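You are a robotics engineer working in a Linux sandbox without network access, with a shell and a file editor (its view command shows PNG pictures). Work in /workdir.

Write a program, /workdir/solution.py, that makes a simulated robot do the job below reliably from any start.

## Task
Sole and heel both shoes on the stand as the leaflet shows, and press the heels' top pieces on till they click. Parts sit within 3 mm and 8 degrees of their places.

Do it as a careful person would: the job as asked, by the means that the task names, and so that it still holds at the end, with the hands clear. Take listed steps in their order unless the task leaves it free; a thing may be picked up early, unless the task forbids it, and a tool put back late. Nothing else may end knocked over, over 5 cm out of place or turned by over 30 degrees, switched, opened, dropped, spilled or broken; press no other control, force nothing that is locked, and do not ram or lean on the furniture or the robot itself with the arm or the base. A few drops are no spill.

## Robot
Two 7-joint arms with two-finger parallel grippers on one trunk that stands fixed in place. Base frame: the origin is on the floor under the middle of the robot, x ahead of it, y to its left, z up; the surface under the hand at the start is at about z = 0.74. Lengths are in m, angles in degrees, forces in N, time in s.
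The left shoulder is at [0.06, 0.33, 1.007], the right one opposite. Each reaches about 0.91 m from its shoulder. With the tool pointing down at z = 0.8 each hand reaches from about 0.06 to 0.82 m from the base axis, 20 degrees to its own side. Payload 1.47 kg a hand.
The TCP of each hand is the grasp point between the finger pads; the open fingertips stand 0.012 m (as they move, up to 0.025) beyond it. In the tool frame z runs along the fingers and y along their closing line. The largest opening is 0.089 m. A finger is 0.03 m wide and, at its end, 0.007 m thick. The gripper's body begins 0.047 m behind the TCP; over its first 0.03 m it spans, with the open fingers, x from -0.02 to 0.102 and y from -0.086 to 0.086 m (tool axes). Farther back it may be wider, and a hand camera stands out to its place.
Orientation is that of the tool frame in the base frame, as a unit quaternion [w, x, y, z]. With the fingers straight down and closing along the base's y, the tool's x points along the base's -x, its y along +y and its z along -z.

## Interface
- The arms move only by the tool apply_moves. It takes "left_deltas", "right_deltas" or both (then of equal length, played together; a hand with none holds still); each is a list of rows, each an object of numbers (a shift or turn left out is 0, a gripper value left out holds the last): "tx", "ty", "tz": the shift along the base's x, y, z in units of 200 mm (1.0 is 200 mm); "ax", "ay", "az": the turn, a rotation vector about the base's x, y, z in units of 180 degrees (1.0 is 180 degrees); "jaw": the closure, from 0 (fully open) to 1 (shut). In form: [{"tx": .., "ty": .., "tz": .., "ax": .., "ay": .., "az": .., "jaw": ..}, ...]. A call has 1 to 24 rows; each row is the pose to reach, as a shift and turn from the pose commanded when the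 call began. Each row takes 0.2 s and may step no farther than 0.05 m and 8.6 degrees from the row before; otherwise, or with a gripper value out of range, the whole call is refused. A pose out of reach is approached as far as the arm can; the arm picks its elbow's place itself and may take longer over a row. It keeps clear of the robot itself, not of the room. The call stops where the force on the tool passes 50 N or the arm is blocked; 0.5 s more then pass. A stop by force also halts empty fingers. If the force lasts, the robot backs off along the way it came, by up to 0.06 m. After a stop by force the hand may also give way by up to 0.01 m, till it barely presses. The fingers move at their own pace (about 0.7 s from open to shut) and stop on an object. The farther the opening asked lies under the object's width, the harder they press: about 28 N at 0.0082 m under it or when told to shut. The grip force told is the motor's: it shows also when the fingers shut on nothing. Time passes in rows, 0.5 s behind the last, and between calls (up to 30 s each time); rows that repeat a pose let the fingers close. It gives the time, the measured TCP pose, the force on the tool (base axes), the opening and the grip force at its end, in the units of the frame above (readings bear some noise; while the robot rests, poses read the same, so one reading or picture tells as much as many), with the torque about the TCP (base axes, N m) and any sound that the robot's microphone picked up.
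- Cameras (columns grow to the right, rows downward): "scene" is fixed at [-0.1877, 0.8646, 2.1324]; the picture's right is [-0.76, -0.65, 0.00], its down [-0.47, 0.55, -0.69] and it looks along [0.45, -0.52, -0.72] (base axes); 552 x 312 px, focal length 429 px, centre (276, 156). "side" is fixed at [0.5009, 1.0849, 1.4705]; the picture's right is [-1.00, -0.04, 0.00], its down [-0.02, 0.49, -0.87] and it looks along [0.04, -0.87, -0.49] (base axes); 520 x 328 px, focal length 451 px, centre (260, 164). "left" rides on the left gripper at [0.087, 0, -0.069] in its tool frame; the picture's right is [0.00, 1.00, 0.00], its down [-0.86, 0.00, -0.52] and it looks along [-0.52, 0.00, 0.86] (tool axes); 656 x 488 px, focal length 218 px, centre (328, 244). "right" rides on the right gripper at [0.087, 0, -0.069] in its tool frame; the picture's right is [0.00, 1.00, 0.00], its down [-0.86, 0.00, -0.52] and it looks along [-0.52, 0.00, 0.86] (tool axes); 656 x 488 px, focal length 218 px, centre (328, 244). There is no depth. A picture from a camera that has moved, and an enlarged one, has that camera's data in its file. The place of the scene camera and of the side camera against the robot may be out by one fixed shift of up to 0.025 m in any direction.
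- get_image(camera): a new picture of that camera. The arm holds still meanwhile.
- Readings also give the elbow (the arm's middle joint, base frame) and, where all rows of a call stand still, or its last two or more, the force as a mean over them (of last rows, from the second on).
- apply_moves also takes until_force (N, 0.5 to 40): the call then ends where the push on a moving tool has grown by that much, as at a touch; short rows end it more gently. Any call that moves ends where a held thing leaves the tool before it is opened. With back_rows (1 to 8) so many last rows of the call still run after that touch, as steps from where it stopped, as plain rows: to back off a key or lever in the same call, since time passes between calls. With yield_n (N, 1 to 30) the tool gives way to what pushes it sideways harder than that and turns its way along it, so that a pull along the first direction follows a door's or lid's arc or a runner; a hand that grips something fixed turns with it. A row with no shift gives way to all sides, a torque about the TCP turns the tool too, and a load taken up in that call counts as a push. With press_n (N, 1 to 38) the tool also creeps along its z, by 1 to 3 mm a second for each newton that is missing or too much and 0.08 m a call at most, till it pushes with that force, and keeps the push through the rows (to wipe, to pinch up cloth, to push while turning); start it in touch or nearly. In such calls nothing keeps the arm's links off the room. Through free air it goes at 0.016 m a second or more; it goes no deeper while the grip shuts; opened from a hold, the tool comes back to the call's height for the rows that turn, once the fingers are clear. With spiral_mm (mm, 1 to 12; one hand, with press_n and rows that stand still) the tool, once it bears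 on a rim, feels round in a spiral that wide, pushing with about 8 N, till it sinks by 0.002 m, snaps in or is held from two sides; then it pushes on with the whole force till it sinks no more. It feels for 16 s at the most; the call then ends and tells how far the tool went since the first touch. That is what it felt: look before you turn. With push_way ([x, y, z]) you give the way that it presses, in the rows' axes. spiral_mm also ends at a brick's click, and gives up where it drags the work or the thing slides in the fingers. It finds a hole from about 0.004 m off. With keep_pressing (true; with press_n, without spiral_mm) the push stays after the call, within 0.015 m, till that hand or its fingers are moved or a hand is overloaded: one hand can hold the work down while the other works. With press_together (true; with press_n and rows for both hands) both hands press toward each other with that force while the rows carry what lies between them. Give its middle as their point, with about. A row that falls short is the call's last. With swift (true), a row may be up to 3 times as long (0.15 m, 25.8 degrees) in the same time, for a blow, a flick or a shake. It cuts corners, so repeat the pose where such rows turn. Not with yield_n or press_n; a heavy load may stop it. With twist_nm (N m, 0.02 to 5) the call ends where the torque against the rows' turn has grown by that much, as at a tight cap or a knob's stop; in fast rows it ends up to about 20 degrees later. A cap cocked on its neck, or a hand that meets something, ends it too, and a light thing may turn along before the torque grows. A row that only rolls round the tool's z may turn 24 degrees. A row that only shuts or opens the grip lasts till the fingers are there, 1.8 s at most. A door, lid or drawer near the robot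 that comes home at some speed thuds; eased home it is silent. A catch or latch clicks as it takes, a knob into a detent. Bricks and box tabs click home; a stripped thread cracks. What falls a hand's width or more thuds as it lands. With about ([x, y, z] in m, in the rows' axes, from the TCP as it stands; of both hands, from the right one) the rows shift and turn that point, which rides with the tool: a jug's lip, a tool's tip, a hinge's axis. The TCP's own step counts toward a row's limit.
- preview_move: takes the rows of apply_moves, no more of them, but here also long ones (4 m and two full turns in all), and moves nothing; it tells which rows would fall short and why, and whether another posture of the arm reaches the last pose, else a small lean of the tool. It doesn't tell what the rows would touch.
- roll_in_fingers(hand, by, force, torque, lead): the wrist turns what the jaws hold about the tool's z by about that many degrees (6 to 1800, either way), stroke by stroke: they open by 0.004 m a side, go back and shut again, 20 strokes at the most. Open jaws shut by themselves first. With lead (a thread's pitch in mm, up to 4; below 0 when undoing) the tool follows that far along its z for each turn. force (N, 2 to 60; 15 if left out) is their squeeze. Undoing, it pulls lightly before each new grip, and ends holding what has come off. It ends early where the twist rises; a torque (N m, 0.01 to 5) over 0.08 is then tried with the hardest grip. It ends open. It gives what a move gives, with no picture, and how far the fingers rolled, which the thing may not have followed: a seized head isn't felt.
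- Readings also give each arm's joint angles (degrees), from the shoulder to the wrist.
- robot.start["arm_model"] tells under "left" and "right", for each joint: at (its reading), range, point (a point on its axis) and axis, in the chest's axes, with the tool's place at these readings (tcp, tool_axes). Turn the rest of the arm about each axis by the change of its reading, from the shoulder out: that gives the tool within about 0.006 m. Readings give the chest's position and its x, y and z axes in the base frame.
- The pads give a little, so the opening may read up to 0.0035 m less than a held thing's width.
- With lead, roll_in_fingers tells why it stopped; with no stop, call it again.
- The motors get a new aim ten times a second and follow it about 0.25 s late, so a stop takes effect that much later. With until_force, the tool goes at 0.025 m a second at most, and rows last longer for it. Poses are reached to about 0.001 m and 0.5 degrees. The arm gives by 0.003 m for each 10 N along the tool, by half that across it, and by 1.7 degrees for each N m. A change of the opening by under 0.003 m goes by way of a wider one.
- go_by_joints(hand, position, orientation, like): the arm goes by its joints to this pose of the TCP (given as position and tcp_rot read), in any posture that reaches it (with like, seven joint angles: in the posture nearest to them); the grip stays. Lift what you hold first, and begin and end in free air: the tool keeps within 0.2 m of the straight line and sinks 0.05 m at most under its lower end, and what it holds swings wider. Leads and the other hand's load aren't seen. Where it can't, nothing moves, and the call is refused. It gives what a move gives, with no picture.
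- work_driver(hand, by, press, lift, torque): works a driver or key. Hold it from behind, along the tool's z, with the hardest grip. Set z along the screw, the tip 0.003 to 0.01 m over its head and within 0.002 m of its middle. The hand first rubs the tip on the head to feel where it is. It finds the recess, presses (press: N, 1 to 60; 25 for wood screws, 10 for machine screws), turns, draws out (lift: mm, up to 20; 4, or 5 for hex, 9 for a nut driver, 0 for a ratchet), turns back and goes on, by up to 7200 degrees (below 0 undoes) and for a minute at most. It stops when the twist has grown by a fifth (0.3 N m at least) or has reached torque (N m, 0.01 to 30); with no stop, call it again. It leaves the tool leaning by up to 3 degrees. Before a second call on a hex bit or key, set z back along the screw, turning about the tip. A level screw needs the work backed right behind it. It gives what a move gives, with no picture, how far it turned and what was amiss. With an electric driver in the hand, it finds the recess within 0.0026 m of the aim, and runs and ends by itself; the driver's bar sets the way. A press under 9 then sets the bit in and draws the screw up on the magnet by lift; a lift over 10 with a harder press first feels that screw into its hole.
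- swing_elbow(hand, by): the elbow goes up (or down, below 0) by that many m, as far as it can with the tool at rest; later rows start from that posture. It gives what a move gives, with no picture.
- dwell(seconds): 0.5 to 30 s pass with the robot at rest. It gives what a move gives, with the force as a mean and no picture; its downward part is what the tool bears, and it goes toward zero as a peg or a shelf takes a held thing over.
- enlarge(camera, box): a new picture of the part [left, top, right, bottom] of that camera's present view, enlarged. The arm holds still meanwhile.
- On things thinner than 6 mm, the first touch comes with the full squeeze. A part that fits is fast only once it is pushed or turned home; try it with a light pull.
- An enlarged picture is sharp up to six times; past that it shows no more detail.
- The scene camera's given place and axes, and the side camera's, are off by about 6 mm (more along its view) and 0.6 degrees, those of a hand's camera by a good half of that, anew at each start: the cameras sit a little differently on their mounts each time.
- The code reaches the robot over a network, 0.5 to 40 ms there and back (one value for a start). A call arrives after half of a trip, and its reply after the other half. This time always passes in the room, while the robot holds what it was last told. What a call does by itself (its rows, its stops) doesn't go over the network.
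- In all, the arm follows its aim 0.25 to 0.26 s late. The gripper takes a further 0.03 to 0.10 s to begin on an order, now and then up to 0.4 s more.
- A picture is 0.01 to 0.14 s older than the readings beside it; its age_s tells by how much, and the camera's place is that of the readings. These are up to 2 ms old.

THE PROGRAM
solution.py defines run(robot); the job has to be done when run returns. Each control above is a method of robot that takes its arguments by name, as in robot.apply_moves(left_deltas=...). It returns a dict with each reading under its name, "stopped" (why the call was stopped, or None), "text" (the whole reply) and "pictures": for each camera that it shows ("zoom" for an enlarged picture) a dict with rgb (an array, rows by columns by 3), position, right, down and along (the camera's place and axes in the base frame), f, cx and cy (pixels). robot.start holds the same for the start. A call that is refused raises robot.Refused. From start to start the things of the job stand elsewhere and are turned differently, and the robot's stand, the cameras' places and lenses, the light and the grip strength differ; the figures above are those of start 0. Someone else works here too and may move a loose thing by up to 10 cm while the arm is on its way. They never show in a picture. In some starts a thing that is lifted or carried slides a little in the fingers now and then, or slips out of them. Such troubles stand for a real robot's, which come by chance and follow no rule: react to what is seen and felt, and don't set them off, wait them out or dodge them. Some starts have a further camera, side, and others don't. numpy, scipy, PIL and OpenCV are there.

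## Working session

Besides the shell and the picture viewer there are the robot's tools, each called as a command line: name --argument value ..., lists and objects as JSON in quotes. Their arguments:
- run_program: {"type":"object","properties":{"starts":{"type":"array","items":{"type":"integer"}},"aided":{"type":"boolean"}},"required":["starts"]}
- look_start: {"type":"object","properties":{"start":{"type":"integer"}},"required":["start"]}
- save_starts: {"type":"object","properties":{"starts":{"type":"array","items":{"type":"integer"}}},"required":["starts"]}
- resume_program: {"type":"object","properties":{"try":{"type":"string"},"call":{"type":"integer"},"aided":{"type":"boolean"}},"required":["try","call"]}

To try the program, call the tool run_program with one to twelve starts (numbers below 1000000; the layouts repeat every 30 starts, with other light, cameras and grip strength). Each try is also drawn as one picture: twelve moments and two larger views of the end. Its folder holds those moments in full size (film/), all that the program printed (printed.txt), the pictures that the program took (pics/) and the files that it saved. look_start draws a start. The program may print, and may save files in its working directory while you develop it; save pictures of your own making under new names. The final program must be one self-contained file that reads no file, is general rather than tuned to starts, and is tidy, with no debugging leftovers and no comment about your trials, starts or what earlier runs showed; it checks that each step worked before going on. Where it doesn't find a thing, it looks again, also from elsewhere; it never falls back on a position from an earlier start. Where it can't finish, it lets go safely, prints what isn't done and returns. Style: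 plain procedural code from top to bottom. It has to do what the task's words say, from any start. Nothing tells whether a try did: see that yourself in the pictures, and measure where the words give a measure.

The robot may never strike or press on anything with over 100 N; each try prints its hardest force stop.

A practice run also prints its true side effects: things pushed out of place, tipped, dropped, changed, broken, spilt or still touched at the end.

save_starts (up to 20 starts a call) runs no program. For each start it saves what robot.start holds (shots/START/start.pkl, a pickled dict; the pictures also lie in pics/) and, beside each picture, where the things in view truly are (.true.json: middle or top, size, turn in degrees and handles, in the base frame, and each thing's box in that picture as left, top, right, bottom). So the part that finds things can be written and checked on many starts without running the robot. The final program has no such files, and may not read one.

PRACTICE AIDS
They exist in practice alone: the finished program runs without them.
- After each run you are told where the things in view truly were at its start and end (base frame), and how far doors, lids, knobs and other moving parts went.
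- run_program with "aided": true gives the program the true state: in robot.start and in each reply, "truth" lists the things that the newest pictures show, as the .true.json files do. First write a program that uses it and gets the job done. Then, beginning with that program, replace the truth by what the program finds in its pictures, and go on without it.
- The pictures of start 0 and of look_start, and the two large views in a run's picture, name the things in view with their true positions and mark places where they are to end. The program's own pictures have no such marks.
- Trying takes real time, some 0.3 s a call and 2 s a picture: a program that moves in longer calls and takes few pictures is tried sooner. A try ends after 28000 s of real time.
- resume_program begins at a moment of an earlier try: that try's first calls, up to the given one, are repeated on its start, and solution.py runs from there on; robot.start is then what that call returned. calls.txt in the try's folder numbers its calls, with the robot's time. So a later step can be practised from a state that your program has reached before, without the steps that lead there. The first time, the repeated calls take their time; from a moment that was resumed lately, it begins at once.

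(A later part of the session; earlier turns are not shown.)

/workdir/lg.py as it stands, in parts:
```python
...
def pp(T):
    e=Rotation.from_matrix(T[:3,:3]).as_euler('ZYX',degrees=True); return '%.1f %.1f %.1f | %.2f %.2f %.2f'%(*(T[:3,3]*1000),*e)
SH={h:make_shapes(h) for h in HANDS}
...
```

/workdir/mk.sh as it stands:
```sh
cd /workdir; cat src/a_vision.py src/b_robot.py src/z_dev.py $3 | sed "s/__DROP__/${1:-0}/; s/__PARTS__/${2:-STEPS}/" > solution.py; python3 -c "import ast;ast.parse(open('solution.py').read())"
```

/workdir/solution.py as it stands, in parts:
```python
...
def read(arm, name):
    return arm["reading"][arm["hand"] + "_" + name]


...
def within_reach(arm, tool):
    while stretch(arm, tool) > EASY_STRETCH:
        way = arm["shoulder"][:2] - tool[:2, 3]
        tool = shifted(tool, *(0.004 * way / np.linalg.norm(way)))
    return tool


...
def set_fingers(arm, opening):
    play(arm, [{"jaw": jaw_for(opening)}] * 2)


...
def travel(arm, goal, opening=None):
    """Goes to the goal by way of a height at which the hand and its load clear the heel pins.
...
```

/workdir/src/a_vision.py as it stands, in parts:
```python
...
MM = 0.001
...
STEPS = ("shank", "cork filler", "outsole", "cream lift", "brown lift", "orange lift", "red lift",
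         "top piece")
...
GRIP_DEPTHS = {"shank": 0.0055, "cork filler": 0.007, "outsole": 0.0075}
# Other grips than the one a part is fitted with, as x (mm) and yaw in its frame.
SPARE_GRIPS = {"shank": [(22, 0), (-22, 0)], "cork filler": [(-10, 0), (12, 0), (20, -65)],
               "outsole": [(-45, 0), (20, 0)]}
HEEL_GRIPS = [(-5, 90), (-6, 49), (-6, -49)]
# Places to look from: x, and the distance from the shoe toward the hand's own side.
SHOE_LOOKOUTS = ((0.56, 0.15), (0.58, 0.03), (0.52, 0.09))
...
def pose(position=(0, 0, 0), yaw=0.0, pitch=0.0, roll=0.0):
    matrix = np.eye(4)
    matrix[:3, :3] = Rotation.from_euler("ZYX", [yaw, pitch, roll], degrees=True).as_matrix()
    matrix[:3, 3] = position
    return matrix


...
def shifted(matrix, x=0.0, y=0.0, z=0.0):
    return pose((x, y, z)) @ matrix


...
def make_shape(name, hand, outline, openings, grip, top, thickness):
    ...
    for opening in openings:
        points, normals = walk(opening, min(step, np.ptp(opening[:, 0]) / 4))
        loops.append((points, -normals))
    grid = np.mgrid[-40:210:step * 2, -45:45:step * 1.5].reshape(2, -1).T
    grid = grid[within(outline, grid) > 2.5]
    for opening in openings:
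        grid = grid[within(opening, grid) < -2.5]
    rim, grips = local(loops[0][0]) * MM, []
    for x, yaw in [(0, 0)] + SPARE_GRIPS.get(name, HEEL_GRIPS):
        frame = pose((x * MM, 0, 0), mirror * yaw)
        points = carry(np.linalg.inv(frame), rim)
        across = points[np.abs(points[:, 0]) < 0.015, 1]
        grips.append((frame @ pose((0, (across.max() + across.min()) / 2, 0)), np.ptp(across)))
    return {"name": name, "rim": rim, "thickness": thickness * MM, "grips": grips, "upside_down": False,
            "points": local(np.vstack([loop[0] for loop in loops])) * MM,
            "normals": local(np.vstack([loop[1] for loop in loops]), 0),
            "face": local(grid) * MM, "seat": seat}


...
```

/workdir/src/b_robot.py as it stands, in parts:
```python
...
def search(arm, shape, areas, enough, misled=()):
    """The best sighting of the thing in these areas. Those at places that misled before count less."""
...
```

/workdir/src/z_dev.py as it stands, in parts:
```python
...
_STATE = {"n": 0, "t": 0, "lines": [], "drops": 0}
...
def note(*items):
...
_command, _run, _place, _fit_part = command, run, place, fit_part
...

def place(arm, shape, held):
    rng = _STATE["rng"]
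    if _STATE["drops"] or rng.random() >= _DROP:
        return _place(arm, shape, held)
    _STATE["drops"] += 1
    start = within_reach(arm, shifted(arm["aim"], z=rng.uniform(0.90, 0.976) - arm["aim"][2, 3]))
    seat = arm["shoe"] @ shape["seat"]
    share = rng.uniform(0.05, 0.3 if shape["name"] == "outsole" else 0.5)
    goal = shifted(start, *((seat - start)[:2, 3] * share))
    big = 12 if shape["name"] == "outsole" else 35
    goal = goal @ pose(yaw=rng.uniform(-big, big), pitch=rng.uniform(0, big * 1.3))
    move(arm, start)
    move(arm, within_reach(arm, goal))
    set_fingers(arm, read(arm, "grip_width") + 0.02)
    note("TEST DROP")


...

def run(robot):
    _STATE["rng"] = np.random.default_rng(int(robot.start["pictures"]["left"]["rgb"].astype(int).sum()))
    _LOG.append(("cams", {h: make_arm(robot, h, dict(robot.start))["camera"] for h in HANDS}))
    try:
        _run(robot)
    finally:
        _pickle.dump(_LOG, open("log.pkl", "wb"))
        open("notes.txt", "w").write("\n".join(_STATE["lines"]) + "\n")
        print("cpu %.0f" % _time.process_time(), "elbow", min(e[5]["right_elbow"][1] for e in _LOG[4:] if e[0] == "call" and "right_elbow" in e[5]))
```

View /workdir/v/a.png

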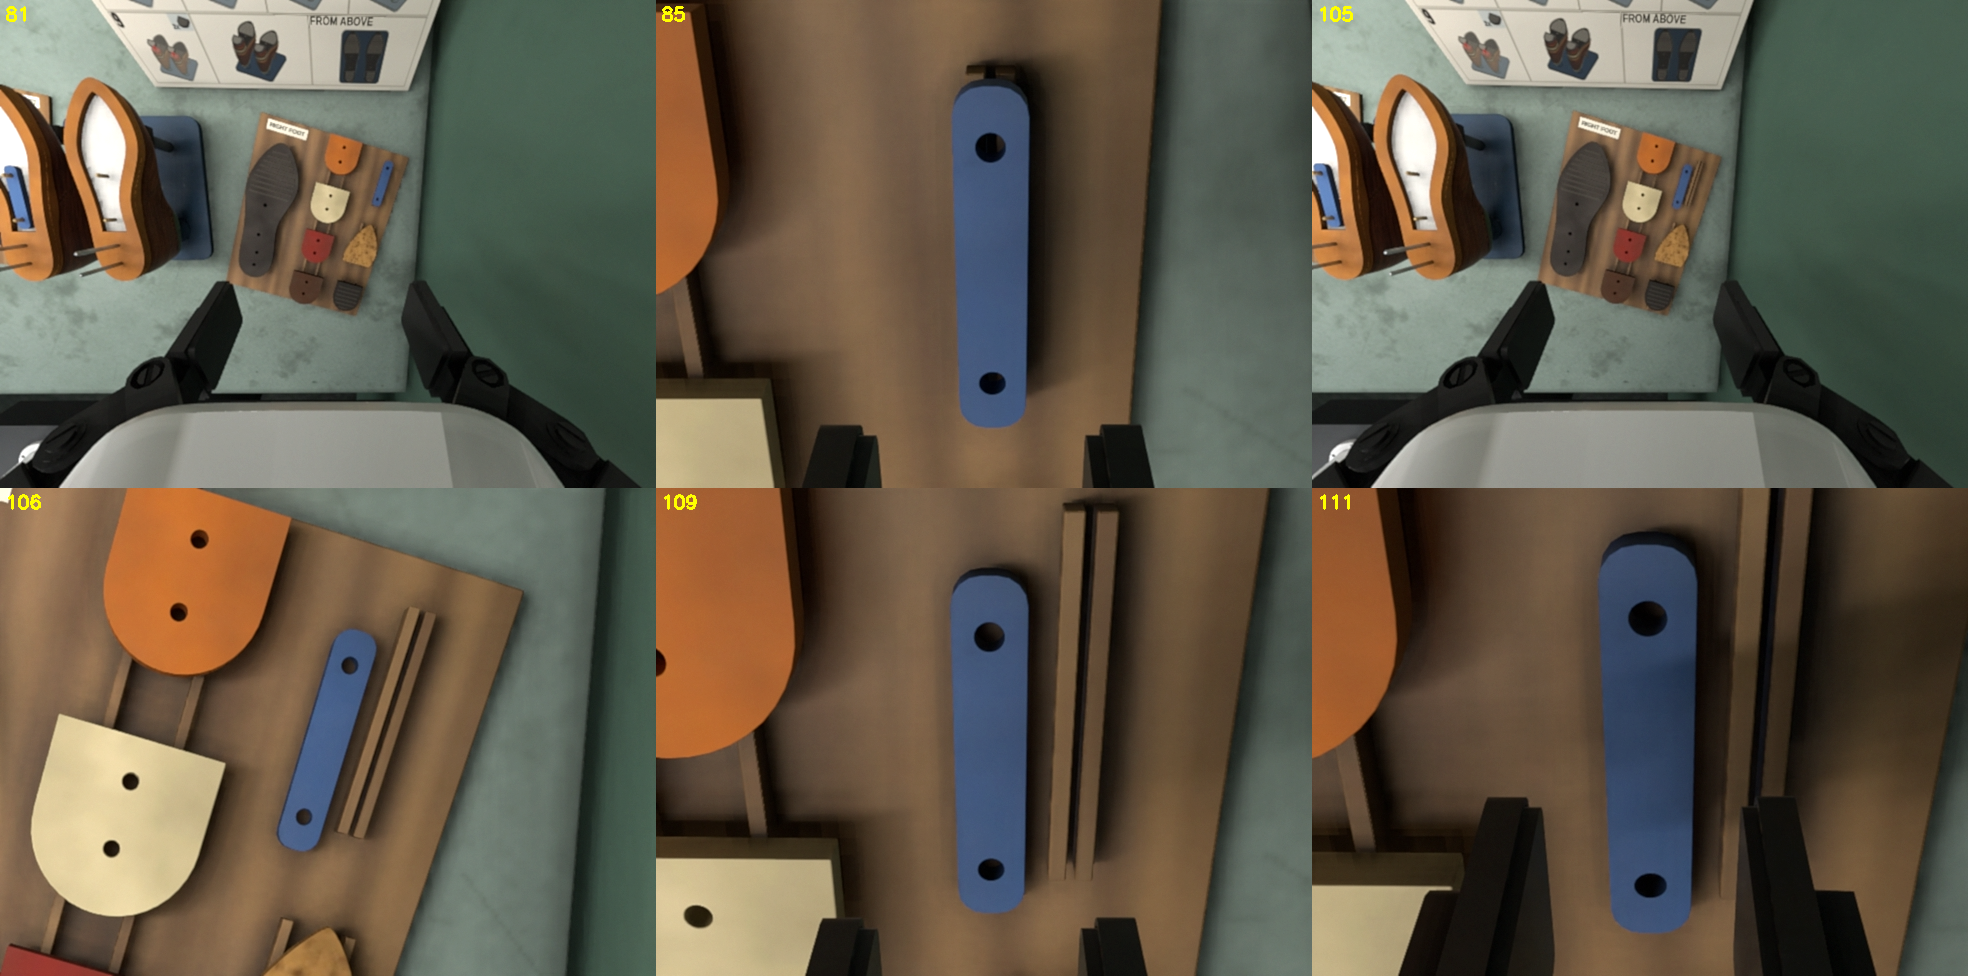

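```bash
cd /workdir && python3 - <<'EOF'
def rep(a,b,cnt=1):
    global s
    assert s.count(a)==cnt,(a,s.count(a))
    s=s.replace(a,b)
p='src/a_vision.py'; s=open(p).read()
rep('''# Other grips than the one a part is fitted with, as x (mm) and yaw in its frame.
SPARE_GRIPS = {"shank": [(22, 0), (-22, 0)], "cork filler": [(-10, 0), (12, 0), (20, -65)],
               "outsole": [(-45, 0), (20, 0)]}
HEEL_GRIPS = [(-5, 90), (-6, 49), (-6, -49)]
''','''# Other grips than the one a part is fitted with: a turn of the hand, then a shift (mm) along the pads.
SPARE_GRIPS = {"shank": [(90, 10), (90, -10), (0, 28), (0, -28)], "cork filler": [(0, -10), (0, 12), (-65, 8.5)],
               "outsole": [(0, -45), (0, 20)]}
HEEL_GRIPS = [(90, 0), (49, -4), (-49, -4)]
''')
rep('''    for x, yaw in [(0, 0)] + SPARE_GRIPS.get(name, HEEL_GRIPS):
        frame = pose((x * MM, 0, 0), mirror * yaw)
''','''    for yaw, x in [(0, 0)] + SPARE_GRIPS.get(name, HEEL_GRIPS):
        frame = pose(yaw=mirror * yaw) @ pose((x * MM, 0, 0))
''')
open(p,'w').write(s)
p='src/z_dev.py'; s=open(p).read()
i=s.index('def place('); j=s.index('def run(')
s=s[:i]+'''class _Again(Exception):
    pass


def place(arm, shape, held):
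    rng = _STATE["rng"]
    if shape["name"] not in _PARTS or _STATE["drops"] >= _DROP:
        return _place(arm, shape, held)
    _STATE["drops"] += 1
    if _STATE["drops"] == 1:
        _STATE["home"] = arm["aim"] @ held
    home = _STATE["home"] @ np.linalg.inv(held)
    seat = arm["shoe"] @ shape["seat"]
    share = max(rng.uniform(-0.5, 0.45), 0)
    goal = shifted(home, *((seat - home)[:2, 3] * share), (0.976 if share else rng.uniform(0.84, 0.976)) - home[2, 3])
    goal = shifted(goal, *rng.normal(0, 0.006, 2))
    big = 8 if shape["name"] == "outsole" else 20
    part = goal @ held @ pose(yaw=rng.normal(0, 5), pitch=rng.uniform(-big, big), roll=rng.normal(0, 3))
    travel(arm, within_reach(arm, part @ np.linalg.inv(held)))
    set_fingers(arm, read(arm, "grip_width") + 0.012)
    note("TEST DROP", part)
    raise _Again


def fit_part(arm, shape):
    if not _DROP:
        return _fit_part(arm, shape)
    if STEPS.index(shape["name"]) > max(STEPS.index(p) for p in _PARTS) or arm.get("dead"):
        return True
    while True:
        try:
            if not _fit_part(arm, shape):
                note("FAILED", arm["hand"], shape["name"])
                arm["dead"] = STEPS.index(shape["name"]) > 1
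            return True
        except _Again:
            pass


'''+s[j:]
open(p,'w').write(s)
EOF
python3 -c "
from lg import *
for n in ('shank','cork filler','cream lift'):
    for f,w in SH['right'][n]['grips']: print(n,pp(f),round(w*1000,1))
"
sh mk.sh 4 '("shank","cork filler","outsole")'; grep -n "_DROP =\|_PARTS =" solution.py
```

```text
shank 0.0 0.0 0.0 | 0.00 0.00 0.00 15.0
shank 0.0 10.0 0.0 | 90.00 0.00 0.00 78.0
shank -0.0 -10.0 0.0 | 90.00 0.00 0.00 78.0
shank 28.0 0.0 0.0 | 0.00 0.00 0.00 15.0
shank -28.0 0.0 0.0 | 0.00 0.00 0.00 15.0
cork filler 0.0 0.0 0.0 | 0.00 0.00 0.00 54.7
cork filler -10.0 0.0 0.0 | 0.00 0.00 0.00 54.7
cork filler 12.0 0.0 0.0 | 0.00 0.00 0.00 54.7
cork filler 17.7 -1.1 0.0 | -65.00 0.00 0.00 78.7
cream lift 0.0 0.0 0.0 | 0.00 0.00 0.00 60.0
cream lift -6.2 0.0 0.0 | 90.00 0.00 0.00 62.4
cream lift -1.9 -3.7 0.0 | 49.00 0.00 0.00 73.1
cream lift -1.9 3.7 0.0 | -49.00 0.00 0.00 73.1
1095:_DROP = 4
1096:_PARTS = ("shank","cork filler","outsole")
```

run_program --starts '[0,4,11,13,14,16,22,29]' --aided true

```text
start 0: the program ran to its end; ended at 2032 s after 1339 calls; force stops 0; side effects: sole out r was dropped, not set down; sole out l was dropped, not set down; picture: runs/025_start0/film.png
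truly, at the start (base frame, m): blue shank middle [0.71, -0.46, 0.757], turned 15.0 degrees; right-foot cork filler middle [0.602, -0.489, 0.757], turned 15.0 degrees; right-foot treaded outsole middle [0.561, -0.31, 0.758], turned 15.0 degrees; cream heel lift middle [0.631, -0.397, 0.758], turned 15.0 degrees; brown heel lift middle [0.473, -0.439, 0.758], turned 15.0 degrees; orange heel lift middle [0.712, -0.375, 0.758], turned 15.0 degrees; red heel lift middle [0.554, -0.417, 0.758], turned 15.0 degrees; blue shank middle [0.757, 0.328, 0.757], turned 3.0 degrees; left-foot cork filler middle [0.646, 0.323, 0.757], turned 3.0 degrees; left-foot treaded outsole middle [0.661, 0.14, 0.758], turned 3.0 degrees; cream heel lift middle [0.619, 0.24, 0.758], turned 3.0 degrees; brown heel lift middle [0.784, 0.248, 0.758], turned 3.0 degrees; orange heel lift middle [0.539, 0.236, 0.758], turned 3.0 degrees; red heel lift middle [0.704, 0.244, 0.758], turned 3.0 degrees; black heel top piece middle [0.5, -0.516, 0.759], turned 15.0 degrees; black heel top piece middle [0.54, 0.317, 0.759], turned 3.0 degrees
truly, at the end (base frame, m): blue shank middle [0.677, -0.345, 0.749], turned 17.0 degrees; right-foot cork filler middle [0.568, -0.475, 0.755], turned 21.0 degrees; right-foot treaded outsole middle [0.625, -0.145, 0.875], turned 0.0 degrees; cream heel lift middle [0.631, -0.396, 0.758], turned 15.0 degrees; brown heel lift middle [0.473, -0.439, 0.758], turned 15.0 degrees; orange heel lift middle [0.712, -0.374, 0.758], turned 15.0 degrees; red heel lift middle [0.551, -0.411, 0.758], turned 20.0 degrees; blue shank middle [0.612, -0.029, 0.868], turned 0.0 degrees; left-foot cork filler middle [0.634, 0.189, 0.76], turned -4.0 degrees; left-foot treaded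 outsole middle [0.625, -0.025, 0.875], turned 0.0 degrees; cream heel lift middle [0.622, 0.23, 0.758], turned 2.0 degrees; brown heel lift middle [0.783, 0.244, 0.758], turned 4.0 degrees; orange heel lift middle [0.539, 0.228, 0.758], turned 4.0 degrees; red heel lift middle [0.703, 0.239, 0.758], turned 4.0 degrees; black heel top piece middle [0.499, -0.516, 0.759], turned 15.0 degrees; black heel top piece middle [0.538, 0.309, 0.759], turned 4.0 degrees
#383 565s FAILED right shank
#707 1054s FAILED left cork filler
#926 1353s FAILED right cork filler
Both shoes are soled and heeled.
cpu 356 elbow -0.3611

start 4: the program ran to its end; ended at 2832 s after 1545 calls; force stops 0; side effects: none; picture: runs/025_start4/film.png
truly, at the start (base frame, m): blue shank middle [0.641, -0.464, 0.757], turned 1.0 degrees; right-foot cork filler middle [0.53, -0.467, 0.757], turned 1.0 degrees; right-foot treaded outsole middle [0.533, -0.283, 0.758], turned 1.0 degrees; cream heel lift middle [0.58, -0.384, 0.758], turned 1.0 degrees; brown heel lift middle [0.416, -0.388, 0.758], turned 1.0 degrees; orange heel lift middle [0.663, -0.382, 0.758], turned 1.0 degrees; red heel lift middle [0.5, -0.386, 0.758], turned 1.0 degrees; blue shank middle [0.668, 0.298, 0.757], turned -4.0 degrees; left-foot cork filler middle [0.557, 0.305, 0.757], turned -4.0 degrees; left-foot treaded outsole middle [0.552, 0.122, 0.758], turned -4.0 degrees; cream heel lift middle [0.522, 0.226, 0.758], turned -4.0 degrees; brown heel lift middle [0.686, 0.215, 0.758], turned -4.0 degrees; orange heel lift middle [0.442, 0.231, 0.758], turned -4.0 degrees; red heel lift middle [0.606, 0.22, 0.758], turned -4.0 degrees; black heel top piece middle [0.424, -0.469, 0.759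], turned 1.0 degrees; black heel top piece middle [0.451, 0.311, 0.759], turned -4.0 degrees
truly, at the end (base frame, m): blue shank middle [0.657, -0.504, 0.749], turned 4.0 degrees; right-foot cork filler middle [0.576, -0.348, 0.752], turned -29.0 degrees; right-foot treaded outsole middle [0.569, -0.253, 0.75], turned 9.0 degrees; cream heel lift middle [0.592, -0.404, 0.758], turned 3.0 degrees; brown heel lift middle [0.428, -0.411, 0.758], turned 2.0 degrees; orange heel lift middle [0.675, -0.4, 0.758], turned 3.0 degrees; red heel lift middle [0.512, -0.408, 0.758], turned 2.0 degrees; blue shank middle [0.603, 0.18, 0.749], turned -3.0 degrees; left-foot cork filler middle [0.552, 0.182, 0.755], turned 23.0 degrees; left-foot treaded outsole middle [0.462, -0.04, 0.775], turned -41.0 degrees; cream heel lift middle [0.521, 0.233, 0.759], turned -1.0 degrees; brown heel lift middle [0.686, 0.215, 0.758], turned -4.0 degrees; orange heel lift middle [0.442, 0.231, 0.758], turned -4.0 degrees; red heel lift middle [0.603, 0.22, 0.758], turned -3.0 degrees; black heel top piece middle [0.438, -0.495, 0.759], turned 3.0 degrees; black heel top piece middle [0.451, 0.311, 0.759], turned -3.0 degrees
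#288 440s FAILED left shank
#514 764s FAILED right shank
#741 1152s FAILED left cork filler
#1087 1878s FAILED right cork filler
#1167 2023s FAILED left outsole
#1543 2828s FAILED right outsole
Both shoes are soled and heeled.
cpu 922 elbow -0.3659

start 11: the program ran to its end; ended at 2817 s after 1796 calls; force stops 0; side effects: none; picture: runs/025_start11/film.png
truly, at the start (base frame, m): blue shank middle [0.633, -0.414, 0.757], turned -15.0 degrees; right-foot cork filler middle [0.526, -0.385, 0.757], turned -15.0 degrees; right-foot treaded outsole middle [0.58, -0.211, 0.758], turned -15.0 degrees; cream heel lift middle [0.597, -0.32, 0.758], turned -15.0 degrees; brown heel lift middle [0.439, -0.277, 0.758], turned -15.0 degrees; orange heel lift middle [0.678, -0.343, 0.758], turned -15.0 degrees; red heel lift middle [0.52, -0.299, 0.758], turned -15.0 degrees; blue shank middle [0.702, 0.448, 0.757], turned 11.0 degrees; left-foot cork filler middle [0.593, 0.428, 0.757], turned 11.0 degrees; left-foot treaded outsole middle [0.633, 0.249, 0.758], turned 11.0 degrees; cream heel lift middle [0.578, 0.342, 0.758], turned 11.0 degrees; brown heel lift middle [0.74, 0.373, 0.758], turned 11.0 degrees; orange heel lift middle [0.499, 0.327, 0.758], turned 11.0 degrees; red heel lift middle [0.661, 0.358, 0.758], turned 11.0 degrees; black heel top piece middle [0.423, -0.357, 0.759], turned -15.0 degrees; black heel top piece middle [0.489, 0.408, 0.759], turned 11.0 degrees
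truly, at the end (base frame, m): blue shank middle [0.615, -0.419, 0.749], turned -20.0 degrees; right-foot cork filler middle [0.693, -0.045, 0.868], turned 0.0 degrees; right-foot treaded outsole middle [0.625, -0.046, 0.875], turned 0.0 degrees; cream heel lift middle [0.592, -0.315, 0.758], turned -2.0 degrees; brown heel lift middle [0.441, -0.271, 0.758], turned -15.0 degrees; orange heel lift middle [0.68, -0.333, 0.758], turned -17.0 degrees; red heel lift middle [0.517, -0.302, 0.758], turned -16.0 degrees; blue shank middle [0.675, 0.31, 0.749], turned 11.0 degrees; left-foot cork filler middle [0.602, 0.292, 0.756], turned -8.0 degrees; left-foot treaded outsole middle [0.636, 0.206, 0.752], turned 16.0 degrees; cream heel lift middle [0.58, 0.346, 0.758], turned 12.0 degrees; brown heel lift middle [0.74, 0.372, 0.758], turned 11.0 degrees; orange heel lift middle [0.499, 0.327, 0.758], turned 11.0 degrees; red heel lift middle [0.661, 0.358, 0.758], turned 11.0 degrees; black heel top piece middle [0.426, -0.35, 0.759], turned -15.0 degrees; black heel top piece middle [0.488, 0.408, 0.759], turned 11.0 degrees
#492 880s FAILED left shank
#737 1230s TEXT ['the right forearm leant on something, up to 11 N']
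#738 1231s TEXT ['the right forearm leant on something, up to 24 N', 'stopped in row 2 (right hand): the arm was blocked (forearm on something outside
#739 1232s TEXT ['the right forearm leant on something, up to 8 N', 'heard: thud']
#823 1349s TEXT ['the right forearm leant on something, up to 19 N', 'stopped in row 5 (right hand): the arm was blocked; the commanded pose is now th
#824 1350s TEXT ['the right forearm leant on something, up to 6 N']
#829 1358s TEXT ['the right forearm leant on something, up to 23 N', 'stopped in row 5 (right hand): the arm was blocked; the commanded pose is now th
#830 1360s TEXT ['the right forearm leant on something, up to 9 N']
#861 1404s TEXT ['the right forearm leant on something, up to 22 N', 'stopped in row 4 (right hand): the arm was blocked (forearm on something outside
#894 1450s TEXT ['the right forearm leant on something, up to 16 N', 'stopped in row 4 (right hand): the arm was blocked (forearm on something outside
#921 1485s FAILED right shank
#1133 1774s FAILED left cork filler
#1144 1790s TEXT ['the right forearm leant on something, up to 16 N']
#1145 1792s TEXT ['the right forearm leant on something, up to 20 N']
#1146 1793s TEXT ['the right forearm leant on something, up to 10 N']
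#1160 1812s TEXT ['the right forearm leant on something, up to 15 N', 'stopped in row 4 (right hand): the arm was blocked (forearm on something outsid
#1161 1813s TEXT ['the right forearm leant on something, up to 8 N']
#1162 1814s TEXT ['the right forearm leant on something, up to 7 N']
#1236 1922s TEXT ['the right forearm leant on something, up to 43 N']
#1237 1924s TEXT ['the right forearm leant on something, up to 65 N', 'stopped in row 3 (right hand): the arm was blocked (forearm on something outsid
#1238 1924s TEXT ['the right forearm leant on something, up to 48 N']
#1239 1926s TEXT ['the right forearm leant on something, up to 20 N']
#1674 2624s FAILED left outsole
Both shoes are soled and heeled.
cpu 666 elbow -0.3949

start 13: the program ran to its end; ended at 2029 s after 1269 calls; force stops 0; side effects: sole out r was dropped, not set down; sole out l was dropped, not set down; picture: runs/025_start13/film.png
truly, at the start (base frame, m): blue shank middle [0.583, -0.409, 0.757], turned -14.0 degrees; right-foot cork filler middle [0.474, -0.383, 0.757], turned -14.0 degrees; right-foot treaded outsole middle [0.523, -0.207, 0.758], turned -14.0 degrees; cream heel lift middle [0.543, -0.316, 0.758], turned -14.0 degrees; brown heel lift middle [0.384, -0.278, 0.758], turned -14.0 degrees; orange heel lift middle [0.624, -0.336, 0.758], turned -14.0 degrees; red heel lift middle [0.466, -0.297, 0.758], turned -14.0 degrees; blue shank middle [0.699, 0.425, 0.757], turned -4.0 degrees; left-foot cork filler middle [0.588, 0.434, 0.757], turned -4.0 degrees; left-foot treaded outsole middle [0.581, 0.251, 0.758], turned -4.0 degrees; cream heel lift middle [0.552, 0.355, 0.758], turned -4.0 degrees; brown heel lift middle [0.716, 0.343, 0.758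], turned -4.0 degrees; orange heel lift middle [0.472, 0.361, 0.758], turned -4.0 degrees; red heel lift middle [0.636, 0.349, 0.758], turned -4.0 degrees; black heel top piece middle [0.371, -0.358, 0.759], turned -14.0 degrees; black heel top piece middle [0.482, 0.441, 0.759], turned -4.0 degrees
truly, at the end (base frame, m): blue shank middle [0.612, -0.04, 0.868], turned 0.0 degrees; right-foot cork filler middle [0.525, -0.249, 0.753], turned -22.0 degrees; right-foot treaded outsole middle [0.548, 0.017, 0.791], turned -9.0 degrees; cream heel lift middle [0.543, -0.316, 0.758], turned -13.0 degrees; brown heel lift middle [0.384, -0.278, 0.758], turned -13.0 degrees; orange heel lift middle [0.624, -0.332, 0.758], turned -14.0 degrees; red heel lift middle [0.471, -0.294, 0.758], turned -9.0 degrees; blue shank middle [0.626, 0.389, 0.749], turned -5.0 degrees; left-foot cork filler middle [0.598, 0.306, 0.758], turned 1.0 degrees; left-foot treaded outsole middle [0.624, 0.076, 0.875], turned 0.0 degrees; cream heel lift middle [0.553, 0.351, 0.758], turned -3.0 degrees; brown heel lift middle [0.716, 0.343, 0.758], turned -4.0 degrees; orange heel lift middle [0.472, 0.361, 0.758], turned -4.0 degrees; red heel lift middle [0.636, 0.35, 0.758], turned -4.0 degrees; black heel top piece middle [0.371, -0.358, 0.759], turned -13.0 degrees; black heel top piece middle [0.482, 0.441, 0.759], turned -4.0 degrees
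#308 452s FAILED left shank
#787 1171s FAILED left cork filler
#1023 1579s FAILED right cork filler
#1268 2025s FAILED right outsole
Both shoes are soled and heeled.
cpu 430 elbow -0.3602

start 14: the program ran to its end; ended at 3054 s after 1610 calls; force stops 0; side effects: sole out r was dropped, not set down; sole out l was dropped, not set down; picture: runs/025_start14/film.png
truly, at the start (base frame, m): blue shank middle [0.724, -0.433, 0.757], turned 0.0 degrees; right-foot cork filler middle [0.612, -0.435, 0.757], turned 0.0 degrees; right-foot treaded outsole middle [0.617, -0.252, 0.758], turned 0.0 degrees; cream heel lift middle [0.663, -0.353, 0.758], turned 0.0 degrees; brown heel lift middle [0.5, -0.354, 0.758], turned 0.0 degrees; orange heel lift middle [0.747, -0.352, 0.758], turned 0.0 degrees; red heel lift middle [0.584, -0.354, 0.758], turned 0.0 degrees; blue shank middle [0.821, 0.358, 0.757], turned 5.0 degrees; left-foot cork filler middle [0.71, 0.349, 0.757], turned 5.0 degrees; left-foot treaded outsole middle [0.732, 0.167, 0.758], turned 5.0 degrees; cream heel lift middle [0.686, 0.265, 0.758], turned 5.0 degrees; brown heel lift middle [0.85, 0.279, 0.758], turned 5.0 degrees; orange heel lift middle [0.606, 0.258, 0.758], turned 5.0 degrees; red heel lift middle [0.77, 0.272, 0.758], turned 5.0 degrees; black heel top piece middle [0.506, -0.435, 0.759], turned 0.0 degrees; black heel top piece middle [0.604, 0.339, 0.759], turned 5.0 degrees
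truly, at the end (base frame, m): blue shank middle [0.716, -0.418, 0.749], turned -1.0 degrees; right-foot cork filler middle [0.622, -0.302, 0.755], turned 10.0 degrees; right-foot treaded outsole middle [0.625, -0.095, 0.875], turned 0.0 degrees; cream heel lift middle [0.662, -0.35, 0.758], turned 0.0 degrees; brown heel lift middle [0.499, -0.351, 0.758], turned 0.0 degrees; orange heel lift middle [0.746, -0.35, 0.758], turned 0.0 degrees; red heel lift middle [0.584, -0.356, 0.758], turned -5.0 degrees; blue shank middle [0.612, 0.022, 0.868], turned 0.0 degrees; left-foot cork filler middle [0.65, 0.24, 0.766], turned 19.0 degrees; left-foot treaded outsole middle [0.625, 0.026, 0.875], turned 0.0 degrees; cream heel lift middle [0.685, 0.267, 0.758], turned 5.0 degrees; brown heel lift middle [0.85, 0.279, 0.758], turned 5.0 degrees; orange heel lift middle [0.606, 0.258, 0.758], turned 5.0 degrees; red heel lift middle [0.771, 0.272, 0.758], turned 5.0 degrees; black heel top piece middle [0.505, -0.432, 0.759], turned 0.0 degrees; black heel top piece middle [0.604, 0.339, 0.759], turned 5.0 degrees
#386 582s FAILED right shank
#855 1767s FAILED left cork filler
#1184 2306s FAILED right cork filler
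Both shoes are soled and heeled.
cpu 1190 elbow -0.4437

start 16: the program ran to its end; ended at 1889 s after 1182 calls; force stops 0; side effects: sole out l was dropped, not set down; sole out r was dropped, not set down; picture: runs/025_start16/film.png
truly, at the start (base frame, m): blue shank middle [0.715, -0.4, 0.757], turned -12.0 degrees; right-foot cork filler middle [0.606, -0.377, 0.757], turned -12.0 degrees; right-foot treaded outsole middle [0.651, -0.199, 0.758], turned -12.0 degrees; cream heel lift middle [0.674, -0.308, 0.758], turned -12.0 degrees; brown heel lift middle [0.514, -0.274, 0.758], turned -12.0 degrees; orange heel lift middle [0.756, -0.326, 0.758], turned -12.0 degrees; red heel lift middle [0.596, -0.292, 0.758], turned -12.0 degrees; blue shank middle [0.734, 0.403, 0.757], turned -3.0 degrees; left-foot cork filler middle [0.622, 0.409, 0.757], turned -3.0 degrees; left-foot treaded outsole middle [0.62, 0.226, 0.758], turned -3.0 degrees; cream heel lift middle [0.588, 0.329, 0.758], turned -3.0 degrees; brown heel lift middle [0.753, 0.321, 0.758], turned -3.0 degrees; orange heel lift middle [0.508, 0.333, 0.758], turned -3.0 degrees; red heel lift middle [0.673, 0.325, 0.758], turned -3.0 degrees; black heel top piece middle [0.503, -0.355, 0.759], turned -12.0 degrees; black heel top piece middle [0.516, 0.414, 0.759], turned -3.0 degrees
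truly, at the end (base frame, m): blue shank middle [0.711, -0.377, 0.749], turned -18.0 degrees; right-foot cork filler middle [0.743, -0.045, 0.868], turned -1.0 degrees; right-foot treaded outsole middle [0.647, -0.154, 0.753], turned -15.0 degrees; cream heel lift middle [0.675, -0.305, 0.758], turned -12.0 degrees; brown heel lift middle [0.516, -0.271, 0.758], turned -12.0 degrees; orange heel lift middle [0.757, -0.323, 0.758], turned -12.0 degrees; red heel lift middle [0.593, -0.295, 0.758], turned -9.0 degrees; blue shank middle [0.662, 0.071, 0.868], turned 0.0 degrees; left-foot cork filler middle [0.741, 0.075, 0.868], turned 0.0 degrees; left-foot treaded outsole middle [0.675, 0.076, 0.875], turned 0.0 degrees; cream heel lift middle [0.588, 0.329, 0.758], turned -3.0 degrees; brown heel lift middle [0.753, 0.323, 0.758], turned -3.0 degrees; orange heel lift middle [0.508, 0.334, 0.758], turned -3.0 degrees; red heel lift middle [0.673, 0.321, 0.758], turned 4.0 degrees; black heel top piece middle [0.506, -0.348, 0.759], turned -12.0 degrees; black heel top piece middle [0.516, 0.414, 0.759], turned -2.0 degrees
#454 653s FAILED right shank
#1181 1886s FAILED right outsole
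Both shoes are soled and heeled.
cpu 359 elbow -0.3483

start 22: the program ran to its end; ended at 2875 s after 1678 calls; force stops 1, the hardest at 50 N; side effects: none; picture: runs/025_start22/film.png
truly, at the start (base frame, m): blue shank middle [0.689, -0.412, 0.757], turned -16.0 degrees; right-foot cork filler middle [0.581, -0.382, 0.757], turned -16.0 degrees; right-foot treaded outsole middle [0.638, -0.208, 0.758], turned -16.0 degrees; cream heel lift middle [0.653, -0.318, 0.758], turned -16.0 degrees; brown heel lift middle [0.496, -0.273, 0.758], turned -16.0 degrees; orange heel lift middle [0.734, -0.341, 0.758], turned -16.0 degrees; red heel lift middle [0.577, -0.296, 0.758], turned -16.0 degrees; blue shank middle [0.82, 0.388, 0.757], turned -11.0 degrees; left-foot cork filler middle [0.711, 0.41, 0.757], turned -11.0 degrees; left-foot treaded outsole middle [0.682, 0.229, 0.758], turned -11.0 degrees; cream heel lift middle [0.665, 0.336, 0.758], turned -11.0 degrees; brown heel lift middle [0.827, 0.304, 0.758], turned -11.0 degrees; orange heel lift middle [0.587, 0.351, 0.758], turned -11.0 degrees; red heel lift middle [0.748, 0.32, 0.758], turned -11.0 degrees; black heel top piece middle [0.479, -0.353, 0.759], turned -16.0 degrees; black heel top piece middle [0.607, 0.43, 0.759], turned -11.0 degrees
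truly, at the end (base frame, m): blue shank middle [0.672, -0.281, 0.749], turned -19.0 degrees; right-foot cork filler middle [0.6, -0.234, 0.762], turned -7.0 degrees; right-foot treaded outsole middle [0.639, -0.207, 0.758], turned -16.0 degrees; cream heel lift middle [0.649, -0.322, 0.758], turned -18.0 degrees; brown heel lift middle [0.497, -0.273, 0.758], turned -16.0 degrees; orange heel lift middle [0.736, -0.342, 0.758], turned -16.0 degrees; red heel lift middle [0.592, -0.317, 0.763], turned -38.0 degrees; blue shank middle [0.747, 0.265, 0.749], turned -10.0 degrees; left-foot cork filler middle [0.696, 0.289, 0.761], turned 7.0 degrees; left-foot treaded outsole middle [0.675, 0.075, 0.875], turned 0.0 degrees; cream heel lift middle [0.665, 0.334, 0.758], turned -10.0 degrees; brown heel lift middle [0.833, 0.305, 0.758], turned -13.0 degrees; orange heel lift middle [0.587, 0.351, 0.758], turned -11.0 degrees; red heel lift middle [0.744, 0.348, 0.756], turned -8.0 degrees; black heel top piece middle [0.48, -0.353, 0.759], turned -16.0 degrees; black heel top piece middle [0.607, 0.43, 0.759], turned -11.0 degrees
#150 245s FAILED left shank
#181 289s TEXT ['the right forearm leant on something, up to 15 N']
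#182 290s TEXT ['the right forearm leant on something, up to 17 N', 'stopped in row 2 (right hand): the arm was blocked; the commanded pose is now the
#183 292s TEXT ['the right forearm leant on something, up to 6 N', 'heard: thud']
#414 624s FAILED right shank
#771 1189s FAILED left cork filler
#1316 2266s FAILED right cork filler
#1675 2871s FAILED right outsole
Both shoes are soled and heeled.
cpu 846 elbow -0.3543

start 29: the program ran to its end; ended at 2425 s after 1535 calls; force stops 0; side effects: sole out r was dropped, not set down; sole out l was dropped, not set down; picture: runs/025_start29/film.png
truly, at the start (base frame, m): blue shank middle [0.633, -0.499, 0.757], turned 1.0 degrees; right-foot cork filler middle [0.522, -0.502, 0.757], turned 1.0 degrees; right-foot treaded outsole middle [0.524, -0.319, 0.758], turned 1.0 degrees; cream heel lift middle [0.571, -0.42, 0.758], turned 1.0 degrees; brown heel lift middle [0.408, -0.423, 0.758], turned 1.0 degrees; orange heel lift middle [0.655, -0.418, 0.758], turned 1.0 degrees; red heel lift middle [0.492, -0.421, 0.758], turned 1.0 degrees; blue shank middle [0.617, 0.33, 0.757], turned 8.0 degrees; left-foot cork filler middle [0.506, 0.315, 0.757], turned 8.0 degrees; left-foot treaded outsole middle [0.539, 0.134, 0.758], turned 8.0 degrees; cream heel lift middle [0.488, 0.23, 0.758], turned 8.0 degrees; brown heel lift middle [0.651, 0.253, 0.758], turned 8.0 degrees; orange heel lift middle [0.408, 0.218, 0.758], turned 8.0 degrees; red heel lift middle [0.572, 0.242, 0.758], turned 8.0 degrees; black heel top piece middle [0.416, -0.504, 0.759], turned 1.0 degrees; black heel top piece middle [0.401, 0.299, 0.759], turned 8.0 degrees
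truly, at the end (base frame, m): blue shank middle [0.632, -0.475, 0.749], turned 4.0 degrees; right-foot cork filler middle [0.542, -0.362, 0.752], turned -21.0 degrees; right-foot treaded outsole middle [0.477, -0.125, 0.788], turned 27.0 degrees; cream heel lift middle [0.57, -0.419, 0.758], turned 1.0 degrees; brown heel lift middle [0.408, -0.423, 0.758], turned 1.0 degrees; orange heel lift middle [0.657, -0.425, 0.758], turned 7.0 degrees; red heel lift middle [0.494, -0.422, 0.758], turned 4.0 degrees; blue shank middle [0.602, 0.311, 0.749], turned 10.0 degrees; left-foot cork filler middle [0.692, -0.025, 0.868], turned 1.0 degrees; left-foot treaded outsole middle [0.625, -0.024, 0.875], turned 0.0 degrees; cream heel lift middle [0.487, 0.238, 0.758], turned 12.0 degrees; brown heel lift middle [0.651, 0.253, 0.758], turned 8.0 degrees; orange heel lift middle [0.408, 0.218, 0.758], turned 8.0 degrees; red heel lift middle [0.572, 0.242, 0.758], turned 8.0 degrees; black heel top piece middle [0.416, -0.504, 0.759], turned 1.0 degrees; black heel top piece middle [0.401, 0.299, 0.759], turned 9.0 degrees
#282 411s FAILED left shank
#537 772s FAILED right shank
#1192 1850s FAILED right cork filler
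#1533 2421s FAILED right outsole
Both shoes are soled and heeled.
cpu 407 elbow -0.3756
```

```bash
cd /workdir && cat > t36.py <<'EOF'
import sys,re
part=sys.argv[1]
tot=[0,0]
for d in sys.argv[2:]:
    L=open('runs/%s/notes.txt'%d).read().splitlines()
    cur=None; eps=[]
    for l in L:
        n=l.split()[0]
        if '=====' in l:
            name=l.split('===== ')[1]; cur=None; continue
        if 'TEST DROP' in l or 'left the tool' in l and 'TEXT' in l:
            cur={'n':n,'name':name,'ev':'','truth':None,'nat':'TEXT' in l}; eps.append(cur); continue
        if cur is None: continue
        if '   truth' in l and cur['truth'] is None and cur['ev']=='': cur['t']=l.split('[')[1].split(']')[0]+' '+' '.join(l.split(']')[1].split()[:2])
        if ' plan (' in l:
            g=re.search(r'plan \((\d), (\d+), (-?\d+)\)',l).groups(); cur['ev']+=' g%s%s/%s'%(g[0],"'" if g[1]!='0' else '',g[2])
        if ' grip 0' in l:
            w=l.split(' grip ')[1]; z=float(w.split('[')[2].split(']')[0].split(',')[2]); f=float(w.split()[2])
            cur['ev']+='z%.0f'%z+('' if f>5 else '-')
        for k,c in (('MISLED None','N'),('MISLED (','m'),('NOT PICKED','p'),('NOT PLACED','n'),(' laid ','l'),(' over ','o'),('swept','w'),('FAILED','X'),('leant','W')):
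            if k in l: cur['ev']+=c
    for e in eps:
        if part in e['name']:
            tot[0]+=1; tot[1]+='X' in e['ev']
            if len(e['ev'].split())>2 or 'X' in e['ev'] or 'W' in e['ev']: print(d[4:],e['n'],e['name'][0],'nat'*e['nat'],e.get('t'),e['ev'][:110],'FAIL'*('X' in e['ev']))
print(tot)
EOF
python3 t36.py shank $(cd runs; ls -d 025_*)
```

```text
start0 #180 r  0.677, -0.346, 0.749 16 0  g0/0z16-p g1'/0z4-p g0/0z10-p g2'/0z12-p g3/0z11-p g4/0z16-p g1'/0z4-p g0/0z10-p g2'/0z12-p g3/0z10-p g4/0z16 FAIL
start11 #75 l  0.675, 0.309, 0.753 11 133  g0/0z13-p g1/0z9-p g0/0z10-p g2/0z-0-p g3/0z10-p g4/0z10-p g1/0z8-pN g0/0z11-p g2/0z-0-p g3/0z10-p g4/0z10-p  FAIL
start11 #528 r  0.648, -0.381, 0.749 -19 180  g0/0z8-p g1/0z12-p g0/0z8-p g2/0z-0-p g3/0z8-p g4/0z9-p g1/0z12-p g0/0z8-p g2/0z0-p g3/0z8-p g4/0z-1l g0/0m g 
start11 #739 r  0.614, -0.425, 0.749 -20 180  g0/20z7-p g1/-2z3-p g0/22z7-p g2/-16z0-p g4/4z6-p g3/50WmW g3/50WmW g3/50Wm g3/50WmX FAIL
start13 #101 l  0.626, 0.388, 0.749 -6 180  g0/0z10-p g1'/0z12-p g0/0z10-p g2'/0z9-p g3/0z10-p g4/0z11-p g1'/0z12-p g0/0z10-p g2'/0z9-p g3/0z9-p g4/0z10- FAIL
start13 #356 r  0.581, -0.367, 0.749 -20 180  g0/0z12-p g1/0z13-p g0/0z11-p g2/0z-0-p g3/0z10-p g4/0z16-p g1/0z12-p g0/0z9-p g2/0z0-p g3/0z8-p g4/0z12-p g1 
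start14 #179 r  0.717, -0.422, 0.753 0 36  g0/2z8-p g1/0z-0-p g2/0z0-p g3/14z8-p g4/0z9-p g0/2z8-p g1/0z1-p g2/0z1-p g3/14z8-p g4/0z8-p g0/4z8-p g1/0z-0 FAIL
start16 #223 r  0.709, -0.38, 0.749 -17 0  g0/0z7-p g1/0z0-p g0/0z8-p g2/0z2-p g3/0z7-p g4/0z8-p g1/0z-0-p g0/0z7-p g2/0z2-p g3/0z7-p g4/0z8-p g1/0z-0-p FAIL
start22 #101 l  0.751, 0.259, 0.749 -12 180 NX FAIL
start22 #166 r  0.678, -0.346, 0.766 -9 0  g0/0z1WWW 
start22 #200 r  0.672, -0.281, 0.749 -19 180  g0/0z12-p g1/0z-0-p g0/0z11-p g2/0z3-p g3/0z8-p g4/0z9-p g1/0z0-p g0/0z9-p g2/0z2-p g3/0z8-p g4/0z9-p g1/0z0- FAIL
start29 #66 l  0.602, 0.311, 0.749 10 0  g0/0z7-p g1/0z-0-p g0/0z7-p g2/0z3-p g3/0z8-p g4/0z8-p g1/0z0-p g0/0z8-p g2/0z3-p g3/0z7-p g4/0z8-p g1/0z0-p  FAIL
start29 #331 r  0.632, -0.475, 0.749 4 180  g0/0z7-p g1/0z4-p g0/0z7-p g2/0z0-p g3/0z7-p g4/0z7-p g1/0z4-p g0/0z7-p g2/0z-0-p g3/0z7-p g4/0z7-p g1/0z5-p  FAIL
start4 #84 l  0.603, 0.184, 0.749 0 0  g0/0z16-p g1/0z-0-p g0/0z11-p g2'/0z3-p g3/0z12-p g4/0z10-p g1'/0z0-p g0/0z11-p g2'/0z3-p g3/0z15-p g4/0z10-p FAIL
start4 #305 r  0.643, -0.486, 0.749 3 180  g0/0z7-p g1/0z-0-p g0/0z8-p g2/0z0-p g3/0z7-p g4/0z7-p g1/0z1-p g0/0z7-p g2/0z0-p g3/0z7-p g4/0z7-p g1/0z0-p  FAIL
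[43, 12]
```

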